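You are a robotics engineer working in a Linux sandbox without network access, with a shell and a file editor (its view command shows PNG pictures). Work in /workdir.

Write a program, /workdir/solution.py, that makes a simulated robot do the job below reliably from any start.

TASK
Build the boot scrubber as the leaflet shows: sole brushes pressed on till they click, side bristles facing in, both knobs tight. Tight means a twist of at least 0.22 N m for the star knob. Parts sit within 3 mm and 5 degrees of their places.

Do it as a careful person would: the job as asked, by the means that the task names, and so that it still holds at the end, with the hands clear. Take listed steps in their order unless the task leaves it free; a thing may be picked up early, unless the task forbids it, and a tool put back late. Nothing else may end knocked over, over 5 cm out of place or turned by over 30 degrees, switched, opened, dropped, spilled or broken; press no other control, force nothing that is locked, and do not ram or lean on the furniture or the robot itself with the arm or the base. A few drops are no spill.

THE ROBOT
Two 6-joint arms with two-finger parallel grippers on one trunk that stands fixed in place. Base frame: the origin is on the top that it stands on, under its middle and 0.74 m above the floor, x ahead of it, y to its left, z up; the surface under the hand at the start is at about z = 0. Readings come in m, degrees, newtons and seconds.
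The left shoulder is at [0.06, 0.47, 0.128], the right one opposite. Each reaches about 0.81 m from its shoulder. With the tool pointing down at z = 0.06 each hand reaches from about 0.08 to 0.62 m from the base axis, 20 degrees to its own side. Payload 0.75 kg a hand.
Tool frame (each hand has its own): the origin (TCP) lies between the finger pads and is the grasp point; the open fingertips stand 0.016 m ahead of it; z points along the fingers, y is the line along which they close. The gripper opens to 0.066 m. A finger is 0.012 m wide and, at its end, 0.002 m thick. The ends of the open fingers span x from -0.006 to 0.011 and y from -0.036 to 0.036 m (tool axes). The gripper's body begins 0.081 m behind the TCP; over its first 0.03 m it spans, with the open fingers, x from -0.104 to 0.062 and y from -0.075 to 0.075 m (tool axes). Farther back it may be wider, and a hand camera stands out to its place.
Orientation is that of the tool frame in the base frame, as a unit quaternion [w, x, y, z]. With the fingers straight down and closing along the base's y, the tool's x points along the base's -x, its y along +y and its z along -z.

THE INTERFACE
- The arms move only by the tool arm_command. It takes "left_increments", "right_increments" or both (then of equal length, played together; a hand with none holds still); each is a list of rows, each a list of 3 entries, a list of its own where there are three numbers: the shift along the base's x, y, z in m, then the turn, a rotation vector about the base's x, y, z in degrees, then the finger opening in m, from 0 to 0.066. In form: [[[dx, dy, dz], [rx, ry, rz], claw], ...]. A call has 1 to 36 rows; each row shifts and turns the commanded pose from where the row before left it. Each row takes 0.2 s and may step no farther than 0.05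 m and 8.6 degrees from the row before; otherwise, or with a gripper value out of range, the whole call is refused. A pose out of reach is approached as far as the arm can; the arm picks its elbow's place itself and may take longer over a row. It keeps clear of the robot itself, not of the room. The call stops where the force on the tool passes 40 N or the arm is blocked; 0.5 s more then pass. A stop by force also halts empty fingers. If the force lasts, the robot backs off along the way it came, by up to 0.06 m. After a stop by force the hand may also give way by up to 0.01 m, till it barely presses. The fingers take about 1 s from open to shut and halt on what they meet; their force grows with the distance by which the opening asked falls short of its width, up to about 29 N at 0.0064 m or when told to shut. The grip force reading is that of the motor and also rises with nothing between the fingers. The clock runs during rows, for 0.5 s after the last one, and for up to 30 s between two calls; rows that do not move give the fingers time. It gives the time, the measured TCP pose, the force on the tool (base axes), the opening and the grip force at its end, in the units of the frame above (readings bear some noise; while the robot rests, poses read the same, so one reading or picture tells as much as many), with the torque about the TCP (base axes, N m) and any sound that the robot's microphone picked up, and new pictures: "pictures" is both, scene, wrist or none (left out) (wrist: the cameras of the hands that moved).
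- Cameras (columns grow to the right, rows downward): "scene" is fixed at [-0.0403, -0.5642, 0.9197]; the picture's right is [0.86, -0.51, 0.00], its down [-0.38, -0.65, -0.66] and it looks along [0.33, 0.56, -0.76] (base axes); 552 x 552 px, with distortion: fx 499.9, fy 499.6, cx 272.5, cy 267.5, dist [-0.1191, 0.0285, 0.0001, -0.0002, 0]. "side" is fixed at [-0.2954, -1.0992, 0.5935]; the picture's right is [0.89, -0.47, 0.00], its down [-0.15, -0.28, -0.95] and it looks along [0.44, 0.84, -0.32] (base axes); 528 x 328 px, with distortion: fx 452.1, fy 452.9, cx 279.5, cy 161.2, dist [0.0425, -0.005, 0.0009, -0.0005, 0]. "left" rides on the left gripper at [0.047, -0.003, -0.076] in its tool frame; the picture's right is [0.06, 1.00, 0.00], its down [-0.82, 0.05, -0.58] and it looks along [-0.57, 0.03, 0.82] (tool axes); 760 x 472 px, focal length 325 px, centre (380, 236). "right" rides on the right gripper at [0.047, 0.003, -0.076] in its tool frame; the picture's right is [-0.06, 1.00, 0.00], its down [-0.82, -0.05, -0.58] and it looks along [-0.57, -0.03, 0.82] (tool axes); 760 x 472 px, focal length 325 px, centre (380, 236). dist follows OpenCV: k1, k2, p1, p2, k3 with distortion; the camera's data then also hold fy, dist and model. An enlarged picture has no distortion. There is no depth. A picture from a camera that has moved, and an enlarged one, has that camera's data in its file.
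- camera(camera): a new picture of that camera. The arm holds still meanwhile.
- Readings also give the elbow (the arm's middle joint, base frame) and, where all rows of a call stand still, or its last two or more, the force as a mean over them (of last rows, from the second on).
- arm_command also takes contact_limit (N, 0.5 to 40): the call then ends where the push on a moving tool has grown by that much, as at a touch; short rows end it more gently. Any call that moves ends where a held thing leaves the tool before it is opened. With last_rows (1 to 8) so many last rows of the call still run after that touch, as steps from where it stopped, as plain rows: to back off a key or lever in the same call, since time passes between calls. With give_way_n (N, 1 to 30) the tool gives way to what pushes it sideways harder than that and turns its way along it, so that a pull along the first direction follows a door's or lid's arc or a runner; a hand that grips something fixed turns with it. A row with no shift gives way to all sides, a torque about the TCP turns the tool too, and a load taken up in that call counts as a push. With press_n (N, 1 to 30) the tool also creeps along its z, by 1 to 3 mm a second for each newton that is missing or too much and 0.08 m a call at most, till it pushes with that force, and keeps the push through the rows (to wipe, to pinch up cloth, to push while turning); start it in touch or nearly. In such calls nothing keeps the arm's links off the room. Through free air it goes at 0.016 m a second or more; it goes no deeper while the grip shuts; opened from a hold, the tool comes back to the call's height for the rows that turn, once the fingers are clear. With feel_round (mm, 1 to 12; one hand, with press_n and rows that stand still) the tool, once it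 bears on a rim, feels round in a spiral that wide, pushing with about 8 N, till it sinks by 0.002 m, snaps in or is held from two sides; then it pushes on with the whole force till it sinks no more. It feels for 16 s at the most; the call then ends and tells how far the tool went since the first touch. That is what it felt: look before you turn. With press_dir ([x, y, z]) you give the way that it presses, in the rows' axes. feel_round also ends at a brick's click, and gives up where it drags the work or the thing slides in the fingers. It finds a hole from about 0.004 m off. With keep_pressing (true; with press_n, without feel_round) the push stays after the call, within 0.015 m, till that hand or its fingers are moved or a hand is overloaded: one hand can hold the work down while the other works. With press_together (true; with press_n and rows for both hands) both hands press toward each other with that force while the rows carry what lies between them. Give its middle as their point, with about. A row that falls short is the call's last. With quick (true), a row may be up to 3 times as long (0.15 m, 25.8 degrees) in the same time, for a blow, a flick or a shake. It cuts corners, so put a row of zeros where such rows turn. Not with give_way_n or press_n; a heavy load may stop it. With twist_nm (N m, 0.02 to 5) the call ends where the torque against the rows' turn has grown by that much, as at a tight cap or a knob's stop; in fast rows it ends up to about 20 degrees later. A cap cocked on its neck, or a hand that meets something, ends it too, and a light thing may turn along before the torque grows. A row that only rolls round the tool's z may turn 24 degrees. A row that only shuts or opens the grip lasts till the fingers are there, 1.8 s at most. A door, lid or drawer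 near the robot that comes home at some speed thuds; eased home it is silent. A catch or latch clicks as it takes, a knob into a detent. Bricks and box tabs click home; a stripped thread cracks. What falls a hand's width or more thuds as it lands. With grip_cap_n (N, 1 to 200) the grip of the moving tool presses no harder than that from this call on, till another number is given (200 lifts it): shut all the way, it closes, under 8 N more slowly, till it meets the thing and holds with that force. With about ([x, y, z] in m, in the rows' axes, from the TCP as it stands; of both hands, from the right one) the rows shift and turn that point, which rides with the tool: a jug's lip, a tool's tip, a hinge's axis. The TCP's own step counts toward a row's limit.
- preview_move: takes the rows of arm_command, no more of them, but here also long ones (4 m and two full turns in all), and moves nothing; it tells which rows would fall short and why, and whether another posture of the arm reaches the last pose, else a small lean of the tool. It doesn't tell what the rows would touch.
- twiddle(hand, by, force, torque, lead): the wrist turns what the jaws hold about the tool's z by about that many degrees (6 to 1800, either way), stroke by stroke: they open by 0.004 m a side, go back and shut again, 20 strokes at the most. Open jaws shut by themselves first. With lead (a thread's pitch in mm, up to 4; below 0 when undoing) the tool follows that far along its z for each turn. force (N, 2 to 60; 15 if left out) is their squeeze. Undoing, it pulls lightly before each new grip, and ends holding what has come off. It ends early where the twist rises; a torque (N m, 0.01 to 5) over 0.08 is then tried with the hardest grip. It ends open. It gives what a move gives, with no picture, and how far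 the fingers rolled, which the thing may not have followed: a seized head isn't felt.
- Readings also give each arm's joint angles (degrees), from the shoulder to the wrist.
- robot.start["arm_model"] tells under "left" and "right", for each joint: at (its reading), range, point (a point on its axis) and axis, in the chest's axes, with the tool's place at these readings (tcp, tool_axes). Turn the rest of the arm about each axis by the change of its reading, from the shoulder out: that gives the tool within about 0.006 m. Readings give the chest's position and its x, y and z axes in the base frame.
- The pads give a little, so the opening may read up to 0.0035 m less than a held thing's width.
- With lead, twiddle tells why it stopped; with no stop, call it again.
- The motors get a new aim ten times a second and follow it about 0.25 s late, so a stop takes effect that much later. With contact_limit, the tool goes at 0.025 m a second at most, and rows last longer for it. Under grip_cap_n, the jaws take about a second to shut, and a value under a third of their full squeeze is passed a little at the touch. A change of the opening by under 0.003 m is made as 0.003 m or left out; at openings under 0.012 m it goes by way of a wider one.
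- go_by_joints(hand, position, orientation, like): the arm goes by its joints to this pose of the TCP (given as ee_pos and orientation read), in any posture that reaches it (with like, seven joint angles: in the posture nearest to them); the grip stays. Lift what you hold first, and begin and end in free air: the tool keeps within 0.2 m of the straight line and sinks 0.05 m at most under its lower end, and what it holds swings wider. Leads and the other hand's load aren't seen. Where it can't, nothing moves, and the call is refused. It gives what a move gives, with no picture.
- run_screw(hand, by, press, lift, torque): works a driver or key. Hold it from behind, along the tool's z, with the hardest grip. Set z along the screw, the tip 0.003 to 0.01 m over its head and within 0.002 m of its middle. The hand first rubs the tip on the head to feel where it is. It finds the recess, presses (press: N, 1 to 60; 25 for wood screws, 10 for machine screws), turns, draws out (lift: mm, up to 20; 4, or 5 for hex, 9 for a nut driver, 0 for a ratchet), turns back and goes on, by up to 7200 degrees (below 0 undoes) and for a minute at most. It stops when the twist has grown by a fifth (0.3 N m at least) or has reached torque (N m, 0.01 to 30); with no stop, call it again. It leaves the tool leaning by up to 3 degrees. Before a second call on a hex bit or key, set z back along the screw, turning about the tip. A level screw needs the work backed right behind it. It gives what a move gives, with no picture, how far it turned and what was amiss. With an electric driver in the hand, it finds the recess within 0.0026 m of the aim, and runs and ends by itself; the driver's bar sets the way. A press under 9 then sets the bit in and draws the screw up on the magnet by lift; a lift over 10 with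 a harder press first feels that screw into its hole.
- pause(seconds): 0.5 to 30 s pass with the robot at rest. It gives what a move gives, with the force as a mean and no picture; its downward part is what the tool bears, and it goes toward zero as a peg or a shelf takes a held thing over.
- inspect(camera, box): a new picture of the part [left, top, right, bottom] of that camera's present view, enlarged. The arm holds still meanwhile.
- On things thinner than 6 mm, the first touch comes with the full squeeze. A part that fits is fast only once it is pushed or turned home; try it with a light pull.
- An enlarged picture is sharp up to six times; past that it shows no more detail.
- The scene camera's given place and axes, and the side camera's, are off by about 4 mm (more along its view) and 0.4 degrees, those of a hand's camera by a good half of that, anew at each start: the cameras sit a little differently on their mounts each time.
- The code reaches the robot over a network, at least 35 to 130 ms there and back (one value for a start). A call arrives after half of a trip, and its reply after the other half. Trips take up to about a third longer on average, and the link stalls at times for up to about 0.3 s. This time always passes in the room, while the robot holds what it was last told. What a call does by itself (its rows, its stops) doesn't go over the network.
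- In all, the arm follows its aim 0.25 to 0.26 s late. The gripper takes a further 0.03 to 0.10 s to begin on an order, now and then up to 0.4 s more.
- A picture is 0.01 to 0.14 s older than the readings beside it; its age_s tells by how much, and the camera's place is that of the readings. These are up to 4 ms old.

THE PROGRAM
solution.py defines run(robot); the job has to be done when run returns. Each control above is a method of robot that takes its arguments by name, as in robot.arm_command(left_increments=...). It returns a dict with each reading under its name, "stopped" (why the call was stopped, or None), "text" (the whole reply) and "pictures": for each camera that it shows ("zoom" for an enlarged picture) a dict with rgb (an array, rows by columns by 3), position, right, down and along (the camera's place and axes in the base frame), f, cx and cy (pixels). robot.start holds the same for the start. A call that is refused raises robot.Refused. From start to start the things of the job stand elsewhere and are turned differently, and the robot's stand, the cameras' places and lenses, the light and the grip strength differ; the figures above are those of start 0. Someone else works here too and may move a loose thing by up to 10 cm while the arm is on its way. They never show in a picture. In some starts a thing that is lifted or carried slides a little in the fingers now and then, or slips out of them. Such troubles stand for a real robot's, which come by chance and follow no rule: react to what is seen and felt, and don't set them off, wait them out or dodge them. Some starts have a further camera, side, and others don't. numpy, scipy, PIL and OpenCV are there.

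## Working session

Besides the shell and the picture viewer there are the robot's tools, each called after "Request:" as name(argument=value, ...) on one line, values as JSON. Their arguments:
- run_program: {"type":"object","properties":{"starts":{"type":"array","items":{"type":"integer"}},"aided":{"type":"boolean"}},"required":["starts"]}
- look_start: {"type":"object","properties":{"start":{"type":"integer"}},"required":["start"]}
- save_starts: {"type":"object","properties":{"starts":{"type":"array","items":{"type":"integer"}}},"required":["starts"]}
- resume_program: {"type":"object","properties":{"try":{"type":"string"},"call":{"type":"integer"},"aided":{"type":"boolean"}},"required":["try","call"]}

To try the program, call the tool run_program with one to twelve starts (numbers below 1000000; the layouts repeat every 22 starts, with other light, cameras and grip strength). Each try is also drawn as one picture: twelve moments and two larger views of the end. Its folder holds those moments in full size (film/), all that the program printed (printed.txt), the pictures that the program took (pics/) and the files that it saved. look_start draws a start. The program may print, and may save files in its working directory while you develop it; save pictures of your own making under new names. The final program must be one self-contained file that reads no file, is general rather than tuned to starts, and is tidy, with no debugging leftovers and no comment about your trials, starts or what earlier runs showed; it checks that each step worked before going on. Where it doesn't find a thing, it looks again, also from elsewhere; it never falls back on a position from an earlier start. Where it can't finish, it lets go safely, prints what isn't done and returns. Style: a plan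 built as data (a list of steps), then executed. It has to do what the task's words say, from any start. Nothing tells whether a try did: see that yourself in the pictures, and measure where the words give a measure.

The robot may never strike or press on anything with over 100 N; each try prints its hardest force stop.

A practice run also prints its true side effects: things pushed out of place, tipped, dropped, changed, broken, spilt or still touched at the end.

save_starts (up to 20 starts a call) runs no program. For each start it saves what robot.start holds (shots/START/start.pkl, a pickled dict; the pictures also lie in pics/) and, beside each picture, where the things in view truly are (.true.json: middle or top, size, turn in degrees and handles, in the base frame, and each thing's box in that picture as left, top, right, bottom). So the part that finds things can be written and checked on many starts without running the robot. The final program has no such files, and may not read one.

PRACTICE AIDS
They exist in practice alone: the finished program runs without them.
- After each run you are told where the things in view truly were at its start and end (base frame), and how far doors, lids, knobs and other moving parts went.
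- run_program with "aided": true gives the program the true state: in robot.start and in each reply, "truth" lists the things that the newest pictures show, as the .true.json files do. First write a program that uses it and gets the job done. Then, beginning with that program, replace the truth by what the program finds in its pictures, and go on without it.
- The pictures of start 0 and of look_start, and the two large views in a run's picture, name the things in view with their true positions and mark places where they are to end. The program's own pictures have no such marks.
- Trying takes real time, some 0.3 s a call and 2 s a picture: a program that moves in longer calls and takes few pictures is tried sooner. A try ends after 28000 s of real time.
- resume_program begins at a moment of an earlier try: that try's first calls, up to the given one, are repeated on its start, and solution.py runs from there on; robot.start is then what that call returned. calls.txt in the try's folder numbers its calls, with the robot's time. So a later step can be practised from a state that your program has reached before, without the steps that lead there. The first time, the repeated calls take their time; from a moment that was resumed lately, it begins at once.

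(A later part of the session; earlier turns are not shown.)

Request:
run_program(starts=[3,7,9,15,17,23], aided=true)

```text
start 3: the program ran to its end; ended at 87 s after 46 calls; force stops 0; side effects: none; picture: runs/006_start3/film.png
truly, at the start (base frame, m): scrubber frame middle [0.279, 0.106, 0.061], turned -88.0 degrees; mud bar middle [0.466, 0.134, 0.038], turned -74.0 degrees; blue side brush middle [0.338, -0.109, 0.033], turned -78.0 degrees; blue side brush middle [0.356, -0.195, 0.033], turned -78.0 degrees; black sole brush middle [0.326, 0.371, 0.025], turned -113.0 degrees; yellow sole brush middle [0.317, 0.287, 0.031], turned -92.0 degrees; black sole brush middle [0.361, 0.497, 0.021], turned 89.0 degrees; star knob middle [0.506, 0.386, 0.016], turned -92.0 degrees; star knob middle [0.474, 0.335, 0.023], turned -16.0 degrees; sole brush board middle [0.359, 0.349, 0.004], turned -92.0 degrees; yellow glove cap middle [0.4, -0.385, 0.036], turned -90.0 degrees; blower unit middle [0.316, -0.6, 0.043], turned -90.0 degrees; blue filter cover middle [0.26, -0.348, 0.022], turned -90.0 degrees; orange boot nozzle middle [0.383, -0.311, 0.048], turned -90.0 degrees; short tube middle [0.475, -0.385, 0.052], turned -90.0 degrees; long tube middle [0.475, -0.311, 0.082], turned -90.0 degrees
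truly, at the end (base frame, m): scrubber frame middle [0.279, 0.106, 0.061], turned -88.0 degrees; mud bar middle [0.466, 0.134, 0.038], turned -74.0 degrees; blue side brush middle [0.338, -0.109, 0.033], turned -78.0 degrees; blue side brush middle [0.356, -0.195, 0.033], turned -78.0 degrees; black sole brush middle [0.326, 0.371, 0.025], turned -113.0 degrees; yellow sole brush middle [0.317, 0.287, 0.031], turned -92.0 degrees; black sole brush middle [0.361, 0.497, 0.021], turned 89.0 degrees; star knob middle [0.506, 0.386, 0.016], turned -92.0 degrees; star knob middle [0.474, 0.335, 0.023], turned -16.0 degrees; sole brush board middle [0.359, 0.349, 0.004], turned -92.0 degrees; side brush board middle [0.347, -0.152, 0.015], turned -78.0 degrees; bar holder middle [0.466, 0.134, 0.011], turned -74.0 degrees; leaflet middle [0.629, 0.11, 0.133], turned -90.0 degrees; orange boot nozzle middle [0.383, -0.311, 0.048], turned -90.0 degrees; blue filter cover middle [0.26, -0.348, 0.022], turned -90.0 degrees; long tube middle [0.475, -0.311, 0.082], turned -90.0 degrees
.7] [ 0.26 -0.02  0.1 ] [-0.32 -0.12  0.3   0.14 -0.4  -0.43]
0 3 [ 0.   0.1 -1. ] [-0.08  0.31  0.1 ] [ 0.15 -0.07 -0.1  -0.31  0.07  0.09]
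0 4 [-0.5 -0.4 -0.9] [ 0.28 -0.43 -0.1 ] [-0.33 -0.05 -0.1   0.52  0.13 -0.29]
0 5 [ 0.  -0.3 -0.5] [-0.1   0.06 -0.1 ] [ 0.03 -0.02 -0.06 -0.1   0.14  0.14]
1 0 [1.3 2.4 0.4] [-0.03 -0.51 -0.1 ] [ 0.12  0.47 -0.61  0.42  0.43  0.17]
1 1 [-3.1 -2.6 -0.6] [-0.31 -0.08 -0.1 ] [-0.49  0.09 -0.24 -0.09  0.46 -0.38]
1 2 [ 2.3  0.4 -0.4] [ 0.45 -0.13 -0.1 ] [ 0.12 -0.4   0.5   0.36 -0.42  0.18]
1 3 [-2.5 -2.6 -0.1] [ 0.17  0.3  -0.1 ] [-0.39 -0.38  0.53 -0.16 -0.45 -0.27]
1 4 [ 2.2  0.5 -2.2] [ 0.4  -0.23 -0.1 ] [ 0.09 -0.35  0.08  0.41  0.06  0.14]
1 5 [-3.1 -1.4 -1. ] [ 0.21  0.14 -0.1 ] [-0.45 -0.11 -0.03 -0.01 -0.11 -0.34]
2 0 [-0.9  0.2  1. ] [-0.14  0.21 -0.1 ] [ 0.03  0.16 -0.03 -0.26 -0.13  0.18]
2 1 [ 2.8  2.4 -0.2] [ 0.32 -0.58  0.25] [ 0.19  0.12 -0.2   0.68  0.13 -0.19]
2 2 [-2.1 -2.4  3.4] [-0.45  0.13 -0.26] [-0.26  0.15  0.46 -0.36 -0.29  0.06]
2 3 [2.  0.3 1.6] [ 0.01 -0.67  0.25] [-0.02  0.13  0.13  0.58  0.09 -0.38]
2 4 [-0.1  0.2  1.1] [0.   0.   0.25] [ 0.    0.08  0.11  0.   -0.18 -0.25]
2 5 [-0.3  1.1  0.3] [-0.08  0.31 -0.26] [ 0.2   0.15 -0.15 -0.31 -0.1   0.51]
3 0 [ 1.9  1.6 -0.1] [ 0.14 -0.21  0.1 ] [ 0.22  0.05 -0.09  0.26  0.04  0.08]
3 1 [-1.9 -2.4  0.4] [-0.21 -0.14 -0.26] [-0.41 -0.01  0.09  0.    0.18 -0.15]
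3 2 [-0.4  0.2 -0.6] [ 0.02  0.26 -0.16] [ 0.07 -0.05 -0.05 -0.21 -0.05  0.26]
3 3 [-0.1 -1.   0. ] [ 0.14 -0.21 -0.26] [-0.21 -0.15  0.21  0.26 -0.06  0.  ]
3 4 [ 0.2 -0.8 -0.9] [-0.04  0.16  0.25] [ 0.04 -0.21  0.12 -0.16  0.04 -0.19]
3 5 [ 2.3  1.5 -1.5] [ 0.24 -0.27 -0.26] [ 0.21 -0.08 -0.18  0.36  0.21  0.4 ]
4 0 [-3.1 -1.2  0.2] [-0.21 -0.14 -0.26] [-0.46  0.3  -0.38  0.01  0.33 -0.2 ]
4 1 [-0.  -0.9  0.5] [-0.21 -0.14 -0.26] [-0.07  0.04  0.04  0.    0.18  0.19]
4 2 [ 0.8 -0.6  0.5] [-0.26  0.02 -0.  ] [ 0.12 -0.02  0.13 -0.15  0.1   0.15]
4 3 [-0.4  0.4 -0.4] [ 0.6  -0.34 -0.41] [-0.31 -0.12  0.08  0.62 -0.28 -0.  ]
4 4 [ 0.1  0.9 -0.7] [0.23 0.4  0.67] [ 0.18 -0.16  0.08 -0.21 -0.33 -0.45]
4 5 [ 0.8  0.3 -0.8] [ 0.3  -0.17 -0.51] [-0.03 -0.16  0.07  0.31 -0.07  0.43]
right 65 50 [-0.2  -0.6  -0.03  0.56  0.1  -0.31] None
right 30 55 [-0.49 -1.   -0.18  0.9  -0.05 -0.26] None
right 100 55 [ 0.52 -1.51 -0.19 -1.1  -0.16  0.34] None
right 70 65 [-0.52 -0.59  1.99  1.26 -0.99  0.01] None
skip right 0 60
skip right 130 60
skip right 60 35
skip right 80 42
real 50.48744249343872 87.1

start 7: the program ran to its end; ended at 93 s after 47 calls; force stops 0; side effects: none; picture: runs/006_start7/film.png
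truly, at the start (base frame, m): scrubber frame middle [0.216, 0.093, 0.061], turned 180.0 degrees; mud bar middle [0.433, 0.009, 0.038], turned -79.0 degrees; blue side brush middle [0.292, -0.1, 0.033], turned 58.0 degrees; blue side brush middle [0.232, -0.186, 0.033], turned -111.0 degrees; black sole brush middle [0.472, 0.492, 0.017], turned 105.0 degrees; yellow sole brush middle [0.492, 0.344, 0.017], turned 177.0 degrees; black sole brush middle [0.244, 0.386, 0.025], turned 73.0 degrees; star knob middle [0.36, 0.347, 0.023], turned -72.0 degrees; star knob middle [0.293, 0.285, 0.023], turned -149.0 degrees; yellow glove cap middle [0.4, -0.385, 0.036], turned -90.0 degrees; blower unit middle [0.316, -0.6, 0.043], turned -90.0 degrees; sole brush board middle [0.334, 0.346, 0.004], turned -91.0 degrees; blue filter cover middle [0.26, -0.348, 0.022], turned -90.0 degrees; orange boot nozzle middle [0.383, -0.311, 0.048], turned -90.0 degrees; short tube middle [0.475, -0.385, 0.052], turned -90.0 degrees; long tube middle [0.475, -0.311, 0.082], turned -90.0 degrees
truly, at the end (base frame, m): scrubber frame middle [0.216, 0.093, 0.061], turned 180.0 degrees; mud bar middle [0.433, 0.009, 0.038], turned -79.0 degrees; blue side brush middle [0.292, -0.1, 0.033], turned 58.0 degrees; blue side brush middle [0.232, -0.186, 0.033], turned -111.0 degrees; black sole brush middle [0.472, 0.492, 0.017], turned 105.0 degrees; yellow sole brush middle [0.492, 0.344, 0.017], turned 177.0 degrees; black sole brush middle [0.244, 0.386, 0.025], turned 73.0 degrees; star knob middle [0.36, 0.347, 0.023], turned -72.0 degrees; star knob middle [0.293, 0.285, 0.023], turned -149.0 degrees; bar holder middle [0.433, 0.009, 0.011], turned -79.0 degrees; sole brush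 board middle [0.334, 0.346, 0.004], turned -91.0 degrees; side brush board middle [0.248, -0.145, 0.015], turned -111.0 degrees; leaflet middle [0.629, 0.11, 0.133], turned -90.0 degrees; orange boot nozzle middle [0.383, -0.311, 0.048], turned -90.0 degrees; long tube middle [0.475, -0.311, 0.082], turned -90.0 degrees; blue filter cover middle [0.26, -0.348, 0.022], turned -90.0 degrees
.01  0.02  0.32  0.01  0.02]
0 3 [ 0.5 -0.1 -0.6] [-0.3   0.17  0.16] [ 0.19  0.07 -0.21 -0.28  0.35  0.08]
0 4 [-0.  -0.2 -0.5] [ 0.18 -0.37  0.16] [-0.21 -0.07 -0.    0.42  0.04 -0.43]
0 5 [-0.  -0.1  1.4] [-0.14  0.21  0.25] [ 0.12  0.05  0.2  -0.25 -0.2  -0.1 ]
1 0 [ 2.4  1.5 -0.4] [ 0.5  -0.29  0.25] [ 0.17 -0.16  0.14  0.47 -0.32 -0.16]
1 1 [-2.9 -2.  -0.7] [-0.24  0.27 -0.41] [-0.31 -0.08 -0.03 -0.35  0.22  0.16]
1 2 [ 1.8  1.6 -3.1] [ 0.34 -0.33  0.25] [ 0.11 -0.07 -0.5   0.44  0.39 -0.22]
1 3 [-3.7 -0.6 -1. ] [ 0.17  0.3  -0.26] [-0.41 -0.04 -0.14 -0.21 -0.1  -0.12]
1 4 [ 2.3  1.2 -0.2] [-0.02 -0.26 -0.26] [ 0.25  0.1  -0.18  0.23  0.2   0.47]
1 5 [-2.4 -1.9  0.1] [-0.3   0.17 -0.26] [-0.28 -0.01  0.03 -0.28  0.18  0.02]
2 0 [3.2 1.5 0.3] [ 0.24 -0.27  0.25] [ 0.34 -0.05  0.12  0.35 -0.18  0.02]
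2 1 [-2.8 -1.1 -0.1] [-0.2   0.11 -0.26] [-0.35  0.1  -0.16 -0.19  0.19 -0.05]
2 2 [2.5 1.2 0.9] [ 0.13 -0.47 -0.16] [ 0.16  0.1   0.04  0.49 -0.07  0.22]
2 3 [-2.2 -2.3  1.1] [-0.55  0.19 -0.26] [-0.23  0.09  0.09 -0.4   0.25  0.11]
2 4 [ 1.2  2.4 -2.2] [ 0.44 -0.39  0.16] [ 0.03  0.07 -0.53  0.54  0.21 -0.23]
2 5 [-0.8  1.  -1.1] [0.17 0.3  0.25] [ 0.06  0.01 -0.23 -0.21 -0.06 -0.16]
3 0 [3.  0.6 1.2] [ 0.34 -0.33 -0.16] [ 0.21 -0.2   0.49  0.45 -0.47  0.29]
3 1 [-2.3 -2.2  1.3] [-0.08  0.31 -0.26] [-0.27 -0.19  0.5  -0.33 -0.36  0.04]
3 2 [ 2.2  0.9 -1.3] [ 0.34 -0.33  0.1 ] [ 0.12 -0.18 -0.02  0.45  0.02 -0.06]
3 3 [-2.3 -0.7 -0.6] [-0.2   0.11 -0.51] [-0.26  0.12 -0.27 -0.19  0.29  0.3 ]
3 4 [2.9 1.9 0. ] [ 0.13 -0.47  0.1 ] [ 0.26  0.15 -0.2   0.49  0.13  0.06]
3 5 [-2.  -1.7  1.1] [-0.1   0.06  0.1 ] [-0.32 -0.05  0.29 -0.09 -0.16 -0.4 ]
4 0 [3.3 1.7 1.5] [-0.07 -0.36  0.1 ] [ 0.39  0.23 -0.01  0.3  -0.    0.24]
4 1 [-1.3 -0.8  0.8] [-0.24  0.27  0.1 ] [-0.04  0.06  0.07 -0.35 -0.02 -0.08]
4 2 [-0.2 -0.2 -1.1] [ 0.38 -0.49 -0.67] [-0.34 -0.16 -0.01  0.61  0.01  0.21]
4 3 [-0.7  1.2 -2.4] [ 0.23  0.4  -0.  ] [ 0.11 -0.07 -0.37 -0.28  0.07  0.17]
4 4 [-0.4  0.4 -1. ] [ 0.2  -0.11  0.1 ] [-0.12 -0.03 -0.16  0.19  0.05 -0.26]
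4 5 [ 0.4 -0.7  0.7] [-0.26  0.02  0.16] [ 0.07  0.02  0.1  -0.12  0.1  -0.06]
right 65 50 [-0.41 -0.89  0.    0.23  0.01 -0.26] None
right 30 55 [-0.6  -0.86 -0.32  0.93  0.02 -0.18] None
right 100 55 [ 0.45 -1.34 -0.03 -1.14 -0.18  0.49] None
right 70 65 [-0.79  0.32  0.09  1.31  0.   -0.32] None
skip right 0 60
right 130 60 [ 0.6  -1.02  1.9  -1.6  -1.48 -0.15] None
skip right 60 35
skip right 80 42
real 52.042898654937744 93.0

start 9: the program ran to its end; ended at 86 s after 46 calls; force stops 0; side effects: none; picture: runs/006_start9/film.png
truly, at the start (base frame, m): scrubber frame middle [0.213, 0.099, 0.061], turned -9.0 degrees; mud bar middle [0.452, 0.075, 0.038], turned -60.0 degrees; blue side brush middle [0.368, -0.08, 0.033], turned -98.0 degrees; blue side brush middle [0.219, -0.198, 0.033], turned 64.0 degrees; black sole brush middle [0.29, 0.355, 0.031], turned -90.0 degrees; yellow sole brush middle [0.29, 0.291, 0.031], turned -90.0 degrees; black sole brush middle [0.338, 0.478, 0.022], turned 64.0 degrees; star knob middle [0.183, 0.489, 0.015], turned 16.0 degrees; star knob middle [0.494, 0.307, 0.015], turned 131.0 degrees; yellow glove cap middle [0.4, -0.385, 0.036], turned -90.0 degrees; short tube middle [0.475, -0.385, 0.052], turned -90.0 degrees; long tube middle [0.475, -0.311, 0.082], turned -90.0 degrees; orange boot nozzle middle [0.383, -0.311, 0.048], turned -90.0 degrees; blower unit middle [0.316, -0.6, 0.043], turned -90.0 degrees; cover board middle [0.36, -0.348, 0.012], turned -90.0 degrees; sole brush board middle [0.33, 0.355, 0.004], turned -90.0 degrees
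truly, at the end (base frame, m): scrubber frame middle [0.213, 0.099, 0.061], turned -9.0 degrees; mud bar middle [0.452, 0.075, 0.038], turned -60.0 degrees; blue side brush middle [0.368, -0.08, 0.033], turned -98.0 degrees; blue side brush middle [0.219, -0.198, 0.033], turned 64.0 degrees; black sole brush middle [0.29, 0.355, 0.031], turned -90.0 degrees; yellow sole brush middle [0.29, 0.291, 0.031], turned -90.0 degrees; black sole brush middle [0.338, 0.478, 0.022], turned 64.0 degrees; star knob middle [0.183, 0.489, 0.015], turned 16.0 degrees; star knob middle [0.494, 0.307, 0.015], turned 131.0 degrees; sole brush board middle [0.33, 0.355, 0.004], turned -90.0 degrees; side brush board middle [0.288, -0.133, 0.015], turned -88.0 degrees; bar holder middle [0.452, 0.075, 0.011], turned -60.0 degrees; leaflet middle [0.629, 0.11, 0.133], turned -90.0 degrees; orange boot nozzle middle [0.383, -0.311, 0.048], turned -90.0 degrees; blue filter cover middle [0.26, -0.348, 0.022], turned -90.0 degrees; long tube middle [0.475, -0.311, 0.082], turned -90.0 degrees
-0.3  -0.36 -0.07]
0 3 [-0.2  0.8 -3.6] [ 0.53  0.23 -0.41] [ 0.02 -0.33 -0.25 -0.01  0.01  0.43]
0 4 [ 0.2 -1.2 -0.6] [ 0.18 -0.37  0.1 ] [-0.24 -0.26  0.24  0.42 -0.01 -0.4 ]
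0 5 [-0.3  1.1 -0.3] [-0.28  0.43  0.1 ] [ 0.27  0.27 -0.42 -0.51  0.25  0.25]
1 0 [2.  2.5 3.8] [-0.74 -0.37  0.1 ] [ 0.39  0.94 -0.54  0.03  0.43  0.28]
1 1 [ 0.6 -1.7  0. ] [-0.07 -0.36 -0.  ] [-0.16 -0.2   0.28  0.3   0.13 -0.21]
1 2 [ 0.  -0.8 -0.7] [-0.03  0.41  0.25] [ 0.15 -0.25  0.21 -0.39 -0.1  -0.04]
1 3 [-0.9 -0.1 -1.3] [ 0.26 -0.02 -0.67] [-0.18 -0.14 -0.06  0.12 -0.03  0.47]
1 4 [ 0.3 -0.3 -0.5] [-0.23  0.53  0.67] [ 0.3  -0.09  0.03 -0.58  0.06 -0.27]
1 5 [-0.5 -0.8  0.7] [ 0.14 -0.21 -0.51] [-0.23 -0.11  0.28  0.26 -0.22  0.24]
2 0 [-0.8  0.1 -0.2] [-0.32  0.58  0.41] [ 0.24  0.11 -0.18 -0.68  0.14 -0.03]
2 1 [-0.7 -0.   0.6] [-0.02 -0.26 -0.  ] [-0.22  0.15 -0.08  0.23  0.04 -0.26]
2 2 [-0.4 -0.4  2.1] [-0.44  0.39 -0.  ] [ 0.2   0.2   0.15 -0.54 -0.1   0.31]
2 3 [-0.8  0.3  0. ] [-0.06 -0.1  -0.  ] [-0.13  0.17 -0.22  0.07  0.14 -0.14]
2 4 [ 0.4 -0.5  0.8] [-0.38  0.49  0.1 ] [ 0.34  0.02  0.13 -0.61  0.    0.36]
2 5 [-0.8 -0.3 -0.1] [ 0.24 -0.27 -0.26] [-0.31 -0.07  0.07  0.35 -0.11 -0.12]
3 0 [ 0.1 -0.1  0.3] [-0.32  0.58  0.25] [ 0.35  0.02  0.02 -0.68  0.01  0.24]
3 1 [ 0.3 -0.4  0.2] [ 0.04 -0.16 -0.26] [-0.07 -0.07  0.13  0.16 -0.03  0.16]
3 2 [ 0.1  0.6 -1.1] [0.03 0.51 0.77] [ 0.29 -0.1  -0.09 -0.47 -0.05 -0.38]
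3 3 [ 0.5 -0.8  1.6] [ 0.08 -0.31 -0.26] [-0.15 -0.08  0.42  0.33 -0.29  0.05]
3 4 [-0.1  0.3 -0.5] [-0.13  0.47  0.25] [ 0.25 -0.01 -0.09 -0.49  0.02  0.1 ]
3 5 [-0.5 -0.7  0.3] [-0.06 -0.1  -0.  ] [-0.15 -0.01  0.07  0.07  0.03 -0.16]
4 0 [-2.2 -0.9  1.6] [-0.64  0.5   0.1 ] [ 0.02  0.32 -0.11 -0.73  0.17  0.06]
4 1 [ 0.9  0.1 -0.2] [ 0.18 -0.37  0.16] [-0.09 -0.07  0.05  0.42 -0.   -0.32]
4 2 [-0.4  0.7  0. ] [-0.05  0.82  0.51] [ 0.39 -0.03  0.04 -0.79 -0.29  0.03]
4 3 [-0.5  0.5 -0.4] [ 0.27  0.24 -0.16] [ 0.02 -0.12  0.07 -0.11 -0.3   0.2 ]
4 4 [-0.1  0.2 -0.4] [ 0.1  -0.06 -0.1 ] [-0.05 -0.02 -0.06  0.09  0.    0.03]
4 5 [-2.2 -1.9  0.2] [-0.44  0.39  0.25] [-0.14  0.01  0.03 -0.54  0.21 -0.28]
right 65 50 [-0.4  -0.28 -0.5   0.8   0.02 -0.53] None
right 30 55 [-0.88 -0.58 -0.32  1.31 -0.27 -0.61] None
right 100 55 [ 0.4  -1.27  0.17 -1.24 -0.48  0.14] None
right 70 65 [-0.75  0.01  0.97  1.42 -0.65 -0.5 ] None
skip right 0 60
right 130 60 [ 0.61 -0.99  2.32 -2.32 -1.78 -0.4 ] None
skip right 60 35
skip right 80 42
real 47.8475341796875 86.0

start 15: the program ran to its end; ended at 88 s after 46 calls; force stops 0; side effects: none; picture: runs/006_start15/film.png
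truly, at the start (base frame, m): scrubber frame middle [0.269, 0.097, 0.061], turned 0.0 degrees; mud bar middle [0.451, 0.108, 0.038], turned -78.0 degrees; blue side brush middle [0.394, -0.09, 0.033], turned -89.0 degrees; blue side brush middle [0.395, -0.178, 0.033], turned -89.0 degrees; black sole brush middle [0.288, 0.494, 0.017], turned -113.0 degrees; yellow sole brush middle [0.513, 0.424, 0.017], turned -31.0 degrees; black sole brush middle [0.255, 0.389, 0.031], turned -87.0 degrees; star knob middle [0.199, 0.322, 0.023], turned -144.0 degrees; star knob middle [0.49, 0.284, 0.015], turned -69.0 degrees; yellow glove cap middle [0.4, -0.385, 0.036], turned -90.0 degrees; blower unit middle [0.316, -0.6, 0.043], turned -90.0 degrees; blue filter cover middle [0.26, -0.348, 0.022], turned -90.0 degrees; sole brush board middle [0.299, 0.328, 0.004], turned -87.0 degrees; orange boot nozzle middle [0.383, -0.311, 0.048], turned -90.0 degrees; short tube middle [0.475, -0.385, 0.052], turned -90.0 degrees; long tube middle [0.475, -0.311, 0.082], turned -90.0 degrees
truly, at the end (base frame, m): scrubber frame middle [0.269, 0.097, 0.061], turned 0.0 degrees; mud bar middle [0.451, 0.108, 0.038], turned -78.0 degrees; blue side brush middle [0.394, -0.09, 0.033], turned -89.0 degrees; blue side brush middle [0.395, -0.178, 0.033], turned -89.0 degrees; black sole brush middle [0.288, 0.494, 0.017], turned -113.0 degrees; yellow sole brush middle [0.513, 0.424, 0.017], turned -31.0 degrees; black sole brush middle [0.255, 0.389, 0.031], turned -87.0 degrees; star knob middle [0.199, 0.322, 0.023], turned -144.0 degrees; star knob middle [0.49, 0.284, 0.015], turned -69.0 degrees; sole brush board middle [0.299, 0.328, 0.004], turned -87.0 degrees; bar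 holder middle [0.451, 0.108, 0.011], turned -78.0 degrees; side brush board middle [0.394, -0.134, 0.015], turned -89.0 degrees; leaflet middle [0.629, 0.11, 0.133], turned -90.0 degrees; orange boot nozzle middle [0.383, -0.311, 0.048], turned -90.0 degrees; blue filter cover middle [0.26, -0.348, 0.022], turned -90.0 degrees; long tube middle [0.475, -0.311, 0.082], turned -90.0 degrees

0 2 [-1.5 -0.7  1.7] [ 0.06  0.1  -0.26] [-0.19 -0.01  0.33 -0.06 -0.43  0.07]
0 3 [ 5.2  2.7 -2. ] [ 0.27 -0.68  0.41] [ 0.44 -0.02 -0.36  0.73  0.48 -0.06]
0 4 [-1.3 -1.  -0.1] [-0.06 -0.1  -0.26] [-0.24  0.02 -0.05  0.06  0.13  0.01]
0 5 [ 1.  -0.2  0.3] [-0.11 -0.2  -0.1 ] [0.05 0.01 0.04 0.12 0.14 0.14]
1 0 [-0.9  1.2 -0.1] [0.07 0.36 0.1 ] [ 0.1   0.12 -0.2  -0.27 -0.17  0.04]
1 1 [-0.1  0.1 -0.5] [ 0.24 -0.27 -0.51] [-0.17 -0.03 -0.05  0.36  0.01  0.3 ]
1 2 [ 2.8 -0.2 -0.6] [-0.36  0.07  0.51] [ 0.42 -0.14  0.09 -0.25  0.32 -0.06]
1 3 [ 1.3 -0.1 -0.8] [ 0.28 -0.43 -0.26] [-0.09 -0.18  0.11  0.52  0.04  0.1 ]
1 4 [ 2.2  0.7 -0.9] [-0.14  0.21  0.41] [ 0.42 -0.12 -0.01 -0.26  0.13  0.04]
1 5 [ 0.5  0.1 -1. ] [ 0.34 -0.33 -0.16] [-0.15 -0.14  0.02  0.46  0.   -0.05]
2 0 [1.7 0.8 1.4] [0.02 0.26 0.25] [ 0.36 -0.08  0.39 -0.21 -0.45  0.15]
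2 1 [ 0.9  0.5 -0.6] [ 0.14 -0.21 -0.1 ] [ 0.02 -0.03 -0.07  0.26  0.09  0.07]
2 2 [-2.1 -1.5  0.6] [-0.21 -0.14  0.16] [-0.37  0.15 -0.09  0.01  0.2  -0.52]
2 3 [1.7 0.8 0. ] [-0.4   0.23  0.16] [ 0.46  0.11 -0.16 -0.41  0.27  0.37]
2 4 [ 0.9  0.2 -0. ] [ 0.03 -0.41 -0.26] [-0.06  0.07 -0.1   0.37  0.22  0.13]
2 5 [1.1 2.3 0. ] [-0.03  0.41  0.77] [ 0.48  0.14 -0.2  -0.37 -0.13 -0.23]
3 0 [-0.6  1.3  1. ] [ 0.32 -0.58 -0.26] [-0.3   0.32 -0.25  0.68 -0.05 -0.16]
3 1 [2.2 0.6 1. ] [-0.06 -0.1   0.25] [ 0.28 -0.02  0.22  0.06 -0.1   0.01]
3 2 [-2.4 -1.6  0.5] [-0.14  0.21 -0.41] [-0.28 -0.    0.1  -0.26 -0.09  0.18]
3 3 [ 3.2  2.4 -1.2] [ 0.3  -0.17  0.41] [ 0.41 -0.08 -0.13  0.31  0.04 -0.06]
3 4 [-2.2 -2.1 -1.4] [-0.3   0.17 -0.26] [-0.27 -0.06 -0.18 -0.31  0.41  0.04]
3 5 [3.6 0.6 0.9] [ 0.01 -0.67 -0.1 ] [ 0.19 -0.    0.18  0.59  0.16  0.19]
4 0 [-3.  -2.5  1. ] [-0.1   0.06 -0.26] [-0.48 -0.05  0.26 -0.1  -0.16 -0.21]
4 1 [3.  1.1 0.2] [ 0.22 -0.53 -0.1 ] [ 0.16 -0.06  0.11  0.58  0.02  0.16]
4 2 [-3.1 -1.7 -1.2] [-0.08  0.31 -0.1 ] [-0.34 -0.07 -0.13 -0.32  0.12 -0.18]
4 3 [ 3.8  2.7 -0.8] [ 0.3  -0.17 -0.  ] [ 0.5  -0.07 -0.06  0.31 -0.04  0.45]
4 4 [-2.4 -1.2  0.6] [ 0.16  0.04 -0.1 ] [-0.39 -0.05  0.18  0.04 -0.29 -0.3 ]
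4 5 [-0.1  0.2 -1.1] [-0.04  0.16  0.1 ] [ 0.08 -0.02 -0.18 -0.16  0.16  0.01]
right 65 50 [-0.14 -0.12 -1.33  0.46  0.14 -0.03] None
right 30 55 [-0.42 -1.19  0.46  0.93 -0.35 -0.23] None
right 100 55 [ 0.52 -1.35 -0.27 -1.13  0.37  0.18] None
right 70 65 [-0.69  0.18  0.46  1.54 -0.29 -0.21] None
skip right 0 60
skip right 130 60
skip right 60 35
skip right 80 42
real 48.99742889404297 88.4

start 17: the program ran to its end; ended at 88 s after 46 calls; force stops 0; side effects: none; picture: runs/006_start17/film.png
truly, at the start (base frame, m): scrubber frame middle [0.271, 0.109, 0.061], turned 90.0 degrees; mud bar middle [0.448, 0.128, 0.038], turned -90.0 degrees; blue side brush middle [0.459, -0.119, 0.025], turned 159.0 degrees; blue side brush middle [0.257, -0.203, 0.033], turned -77.0 degrees; black sole brush middle [0.326, 0.334, 0.025], turned 113.0 degrees; yellow sole brush middle [0.308, 0.511, 0.017], turned 101.0 degrees; black sole brush middle [0.295, 0.41, 0.031], turned -85.0 degrees; star knob middle [0.501, 0.429, 0.015], turned 92.0 degrees; star knob middle [0.493, 0.287, 0.015], turned 88.0 degrees; yellow glove cap middle [0.4, -0.385, 0.036], turned -90.0 degrees; blower unit middle [0.316, -0.6, 0.043], turned -90.0 degrees; blue filter cover middle [0.26, -0.348, 0.022], turned -90.0 degrees; orange boot nozzle middle [0.383, -0.311, 0.048], turned -90.0 degrees; short tube middle [0.475, -0.385, 0.052], turned -90.0 degrees; long tube middle [0.475, -0.311, 0.082], turned -90.0 degrees; cover board middle [0.36, -0.348, 0.012], turned -90.0 degrees
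truly, at the end (base frame, m): scrubber frame middle [0.271, 0.109, 0.061], turned 90.0 degrees; mud bar middle [0.448, 0.128, 0.038], turned -90.0 degrees; blue side brush middle [0.459, -0.119, 0.025], turned 159.0 degrees; blue side brush middle [0.257, -0.203, 0.033], turned -77.0 degrees; black sole brush middle [0.326, 0.334, 0.025], turned 113.0 degrees; yellow sole brush middle [0.308, 0.511, 0.017], turned 101.0 degrees; black sole brush middle [0.295, 0.41, 0.031], turned -85.0 degrees; star knob middle [0.501, 0.429, 0.015], turned 92.0 degrees; star knob middle [0.493, 0.287, 0.015], turned 88.0 degrees; sole brush board middle [0.341, 0.349, 0.004], turned -85.0 degrees; side brush board middle [0.247, -0.161, 0.015], turned -77.0 degrees; bar holder middle [0.448, 0.128, 0.011], turned -90.0 degrees; leaflet middle [0.629, 0.11, 0.133], turned -90.0 degrees; orange boot nozzle middle [0.383, -0.311, 0.048], turned -90.0 degrees; blue filter cover middle [0.26, -0.348, 0.022], turned -90.0 degrees; long tube middle [0.475, -0.311, 0.082], turned -90.0 degrees
0.2  -0.01 -0.19 -0.27]
0 2 [-1.7 -0.6 -1.3] [ 0.21  0.14 -0.26] [-0.24 -0.14 -0.05 -0.01 -0.06  0.02]
0 3 [2.  1.2 0.1] [0.06 0.1  0.41] [ 0.35 -0.06  0.1  -0.06 -0.14 -0.06]
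0 4 [1.1 0.8 0.4] [ 0.42 -0.64 -0.26] [-0.18  0.01  0.06  0.77 -0.11 -0.02]
0 5 [2.3 1.5 0.7] [-0.06 -0.1   0.25] [ 0.35  0.11 -0.02  0.06  0.01  0.09]
1 0 [2.6 0.1 3.1] [-0.63 -0.17  0.25] [ 0.39  0.25  0.23 -0.19  0.13  0.17]
1 1 [0.7 0.5 0.6] [ 0.27 -0.68 -0.41] [-0.23  0.12 -0.05  0.73  0.06  0.09]
1 2 [ 1.3  0.7 -0.1] [0.   0.   0.41] [ 0.2  -0.02  0.01  0.    0.01 -0.21]
1 3 [-1.8 -1.7 -0. ] [ 0.    0.   -0.26] [-0.33 -0.1   0.14  0.   -0.04 -0.07]
1 4 [ 0.4  0.8 -0.9] [ 0.16  0.04 -0.  ] [ 0.08 -0.04 -0.12  0.05  0.    0.08]
1 5 [-2.2 -1.6  0.4] [ 0.   0.  -0.1] [-0.37 -0.03  0.12  0.   -0.09 -0.27]
2 0 [ 2.2  0.8 -0.4] [0.06 0.1  0.16] [ 0.35 -0.17  0.15 -0.05 -0.08  0.21]
2 1 [0.1 0.7 0.4] [ 0.32 -0.58 -0.41] [-0.27  0.14 -0.11  0.68  0.    0.02]
2 2 [1.4 0.5 1.1] [-0.21 -0.14  0.25] [ 0.2   0.15  0.01  0.01  0.1  -0.05]
2 3 [-1.8 -1.4  1.3] [-0.26  0.02 -0.41] [-0.25  0.13  0.07 -0.15  0.01  0.19]
2 4 [ 2.5  3.2 -1.2] [ 0.6  -0.34  0.25] [ 0.24  0.01 -0.24  0.62 -0.09 -0.13]
2 5 [-2.5 -0.7 -0.7] [ 0.26 -0.02 -0.41] [-0.43 -0.03 -0.1   0.15 -0.08 -0.04]
3 0 [ 1.7  0.2 -0.6] [-0.24  0.27  0.16] [ 0.4  -0.12  0.05 -0.36  0.13  0.31]
3 1 [ 0.6 -0.8 -0. ] [ 0.03 -0.41 -0.26] [-0.17 -0.06  0.08  0.37  0.18  0.02]
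3 2 [ 0.9  1.3 -1.4] [0.21 0.14 0.41] [ 0.21 -0.1  -0.14 -0.01 -0.02 -0.2 ]
3 3 [-2.5 -1.   0. ] [ 0.02  0.26 -0.26] [-0.27 -0.01  0.01 -0.21 -0.15  0.02]
3 4 [4.4 2.2 0.6] [ 0.13 -0.47 -0.  ] [0.47 0.02 0.08 0.47 0.04 0.38]
3 5 [-1.3 -1.1  0.5] [-0.24  0.27 -0.  ] [-0.06  0.01  0.08 -0.36 -0.03  0.  ]
4 0 [-0.6  1.2  1. ] [ 0.18 -0.37 -0.1 ] [-0.19  0.31 -0.23  0.42 -0.04 -0.16]
4 1 [ 1.2  1.3 -0.2] [0.02 0.26 0.41] [ 0.34 -0.02 -0.02 -0.21 -0.12 -0.03]
4 2 [ 0.1 -0.7 -0.7] [ 0.48 -0.54 -0.57] [-0.39 -0.23  0.17  0.73 -0.07  0.05]
4 3 [ 2.1 -0.1 -0.6] [0.  0.  0.1] [ 0.24 -0.25  0.22  0.    0.02  0.15]
4 4 [-2.8 -1.4 -2.1] [ 0.07  0.36 -0.  ] [-0.31 -0.18 -0.16 -0.27  0.09 -0.26]
4 5 [ 3.5  2.7 -0.3] [ 0.28 -0.43 -0.  ] [ 0.37  0.06 -0.15  0.52  0.07  0.28]
right 65 50 [-0.35 -0.14 -1.19  0.55  0.5  -0.47] None
right 30 55 [-0.73 -1.13  1.16  1.65 -0.39 -0.4 ] None
right 100 55 [ 0.22 -1.66  0.88 -1.21 -0.69 -0.27] None
right 70 65 [-0.72 -0.17  1.46  1.09 -0.78  0.03] None
skip right 0 60
skip right 130 60
skip right 60 35
skip right 80 42
real 48.311229944229126 87.5

start 23: the program ran to its end; ended at 85 s after 45 calls; force stops 0; side effects: none; picture: runs/006_start23/film.png
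truly, at the start (base frame, m): scrubber frame middle [0.31, 0.108, 0.061], turned -86.0 degrees; mud bar middle [0.477, 0.151, 0.038], turned -85.0 degrees; blue side brush middle [0.307, -0.105, 0.033], turned -88.0 degrees; blue side brush middle [0.213, -0.187, 0.032], turned 91.0 degrees; black sole brush middle [0.234, 0.342, 0.025], turned -85.0 degrees; yellow sole brush middle [0.288, 0.285, 0.031], turned -90.0 degrees; black sole brush middle [0.29, 0.43, 0.025], turned -103.0 degrees; star knob middle [0.613, 0.391, 0.015], turned -70.0 degrees; star knob middle [0.265, 0.513, 0.015], turned 86.0 degrees; yellow glove cap middle [0.4, -0.385, 0.036], turned -90.0 degrees; blower unit middle [0.316, -0.6, 0.043], turned -90.0 degrees; blue filter cover middle [0.26, -0.348, 0.022], turned -90.0 degrees; sole brush board middle [0.328, 0.349, 0.004], turned -90.0 degrees; short tube middle [0.475, -0.385, 0.052], turned -90.0 degrees; orange boot nozzle middle [0.383, -0.311, 0.048], turned -90.0 degrees; long tube middle [0.475, -0.311, 0.082], turned -90.0 degrees
truly, at the end (base frame, m): scrubber frame middle [0.31, 0.108, 0.061], turned -86.0 degrees; mud bar middle [0.477, 0.151, 0.038], turned -85.0 degrees; blue side brush middle [0.307, -0.105, 0.033], turned -88.0 degrees; blue side brush middle [0.213, -0.187, 0.032], turned 91.0 degrees; black sole brush middle [0.234, 0.342, 0.025], turned -85.0 degrees; yellow sole brush middle [0.288, 0.285, 0.031], turned -90.0 degrees; black sole brush middle [0.29, 0.43, 0.025], turned -103.0 degrees; star knob middle [0.613, 0.391, 0.015], turned -70.0 degrees; star knob middle [0.265, 0.513, 0.015], turned 86.0 degrees; sole brush board middle [0.328, 0.349, 0.004], turned -90.0 degrees; side brush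 board middle [0.309, -0.149, 0.015], turned -88.0 degrees; bar holder middle [0.477, 0.151, 0.011], turned -85.0 degrees; leaflet middle [0.622, 0.122, 0.133], turned -91.0 degrees; orange boot nozzle middle [0.383, -0.311, 0.048], turned -90.0 degrees; long tube middle [0.475, -0.311, 0.082], turned -90.0 degrees; blue filter cover middle [0.26, -0.348, 0.022], turned -90.0 degrees
0.2  -0.18]
0 2 [ 2.   2.  -3.3] [0.68 0.27 0.41] [ 0.29 -0.47  0.05  0.17 -0.3  -0.14]
0 3 [-2.2 -1.1 -1.2] [ 0.13  0.45 -0.41] [-0.18 -0.21  0.08 -0.3  -0.23  0.26]
0 4 [4.8 2.1 1.4] [-0.05 -0.77  0.25] [0.39 0.16 0.04 0.61 0.28 0.08]
0 5 [-1.3 -0.6  0.7] [-0.26  0.02 -0.  ] [-0.11  0.2  -0.17 -0.16  0.16 -0.1 ]
1 0 [5.  2.5 5.4] [-0.3  -0.75 -0.  ] [ 0.52  0.41  0.43  0.43 -0.15  0.48]
1 1 [-1.  -1.8  2. ] [-0.26  0.02 -0.  ] [-0.17  0.    0.38 -0.16 -0.18 -0.15]
1 2 [ 3.9  2.8 -2. ] [ 0.18 -0.37  0.1 ] [ 0.43  0.   -0.39  0.41  0.46  0.29]
1 3 [-1.2 -0.6 -0.9] [-0.14  0.21 -0.  ] [-0.06  0.02 -0.2  -0.26  0.17 -0.03]
1 4 [5.2 2.9 1.9] [ 0.14 -0.21  0.57] [ 0.64 -0.1   0.51  0.26 -0.4   0.05]
1 5 [-0.5 -1.2  1.9] [-0.3   0.17  0.1 ] [-0.    0.    0.36 -0.31 -0.22 -0.07]
2 0 [ 3.2  4.  -4. ] [ 0.51 -0.03  0.1 ] [ 0.51 -0.14 -0.58  0.33  0.32  0.36]
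2 1 [-1.1 -0.2 -1.7] [0.02 0.26 0.1 ] [-0.04 -0.07 -0.23 -0.2   0.14 -0.11]
2 2 [ 1.4  0.7 -0.5] [ 0.44 -0.39 -0.16] [-0.06 -0.15  0.12  0.58 -0.09  0.01]
2 3 [1.8 2.3 0. ] [0.06 0.1  0.41] [ 0.4   0.08 -0.11 -0.05 -0.07 -0.  ]
2 4 [-1.3 -0.8  0. ] [-0.24  0.27 -0.16] [-0.04  0.05 -0.07 -0.37  0.05  0.18]
2 5 [0.4 0.4 0.1] [ 0.08 -0.31 -0.26] [-0.07  0.1  -0.12  0.31  0.14  0.14]
3 0 [1.5 2.  2.8] [-0.55  0.19  0.41] [ 0.55  0.44 -0.09 -0.49 -0.02  0.21]
3 1 [1.5 0.7 2.1] [ 0.23 -0.53  0.25] [-0.04  0.09  0.28  0.56 -0.24 -0.38]
3 2 [-1.3 -0.4  0.8] [0.02 0.26 0.1 ] [-0.08 -0.    0.15 -0.2  -0.32 -0.15]
3 3 [ 4.4  3.1 -0.3] [ 0.24 -0.27  0.1 ] [ 0.55 -0.06  0.03  0.37  0.    0.4 ]
3 4 [-1.  -1.4 -0.7] [-0.24  0.27  0.1 ] [-0.05 -0.1   0.01 -0.37  0.12 -0.09]
3 5 [ 4.   2.7 -0.6] [ 0.14 -0.21  0.1 ] [ 0.53 -0.05 -0.04  0.26  0.11  0.39]
4 0 [ 0.7 -2.2  1.6] [-0.31 -0.08  0.1 ] [-0.04 -0.17  0.56 -0.12 -0.08 -0.12]
4 1 [ 1.5 -0.2 -1.4] [ 0.13 -0.47 -0.51] [-0.07 -0.12 -0.09  0.46  0.39  0.38]
4 2 [3.4 0.9 0.4] [-0.26  0.02  0.67] [ 0.51 -0.11  0.23 -0.17  0.07 -0.13]
4 3 [ 1.4  1.  -0.4] [ 0.34 -0.33 -0.41] [ 0.01 -0.07  0.02  0.47 -0.03  0.36]
4 4 [-0.5  0.  -0.7] [-0.04  0.16  0.1 ] [ 0.02 -0.   -0.13 -0.15  0.08 -0.06]
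4 5 [ 0.9 -0.   1. ] [ 0.23 -0.53 -0.26] [-0.16  0.01  0.17  0.56 -0.06  0.01]
right 65 50 [-0.38 -0.06 -1.21  0.55  0.4  -0.45] None
right 30 55 [-0.72 -1.3   1.59  1.56 -0.81 -0.28] None
right 100 55 [ 0.27 -1.99  0.67 -1.25 -0.03  0.11] None
right 70 65 [-0.69 -0.13  1.96  1.16 -1.16 -0.25] None
skip right 0 60
skip right 130 60
skip right 60 35
skip right 80 42
real 48.059492349624634 85.4
```

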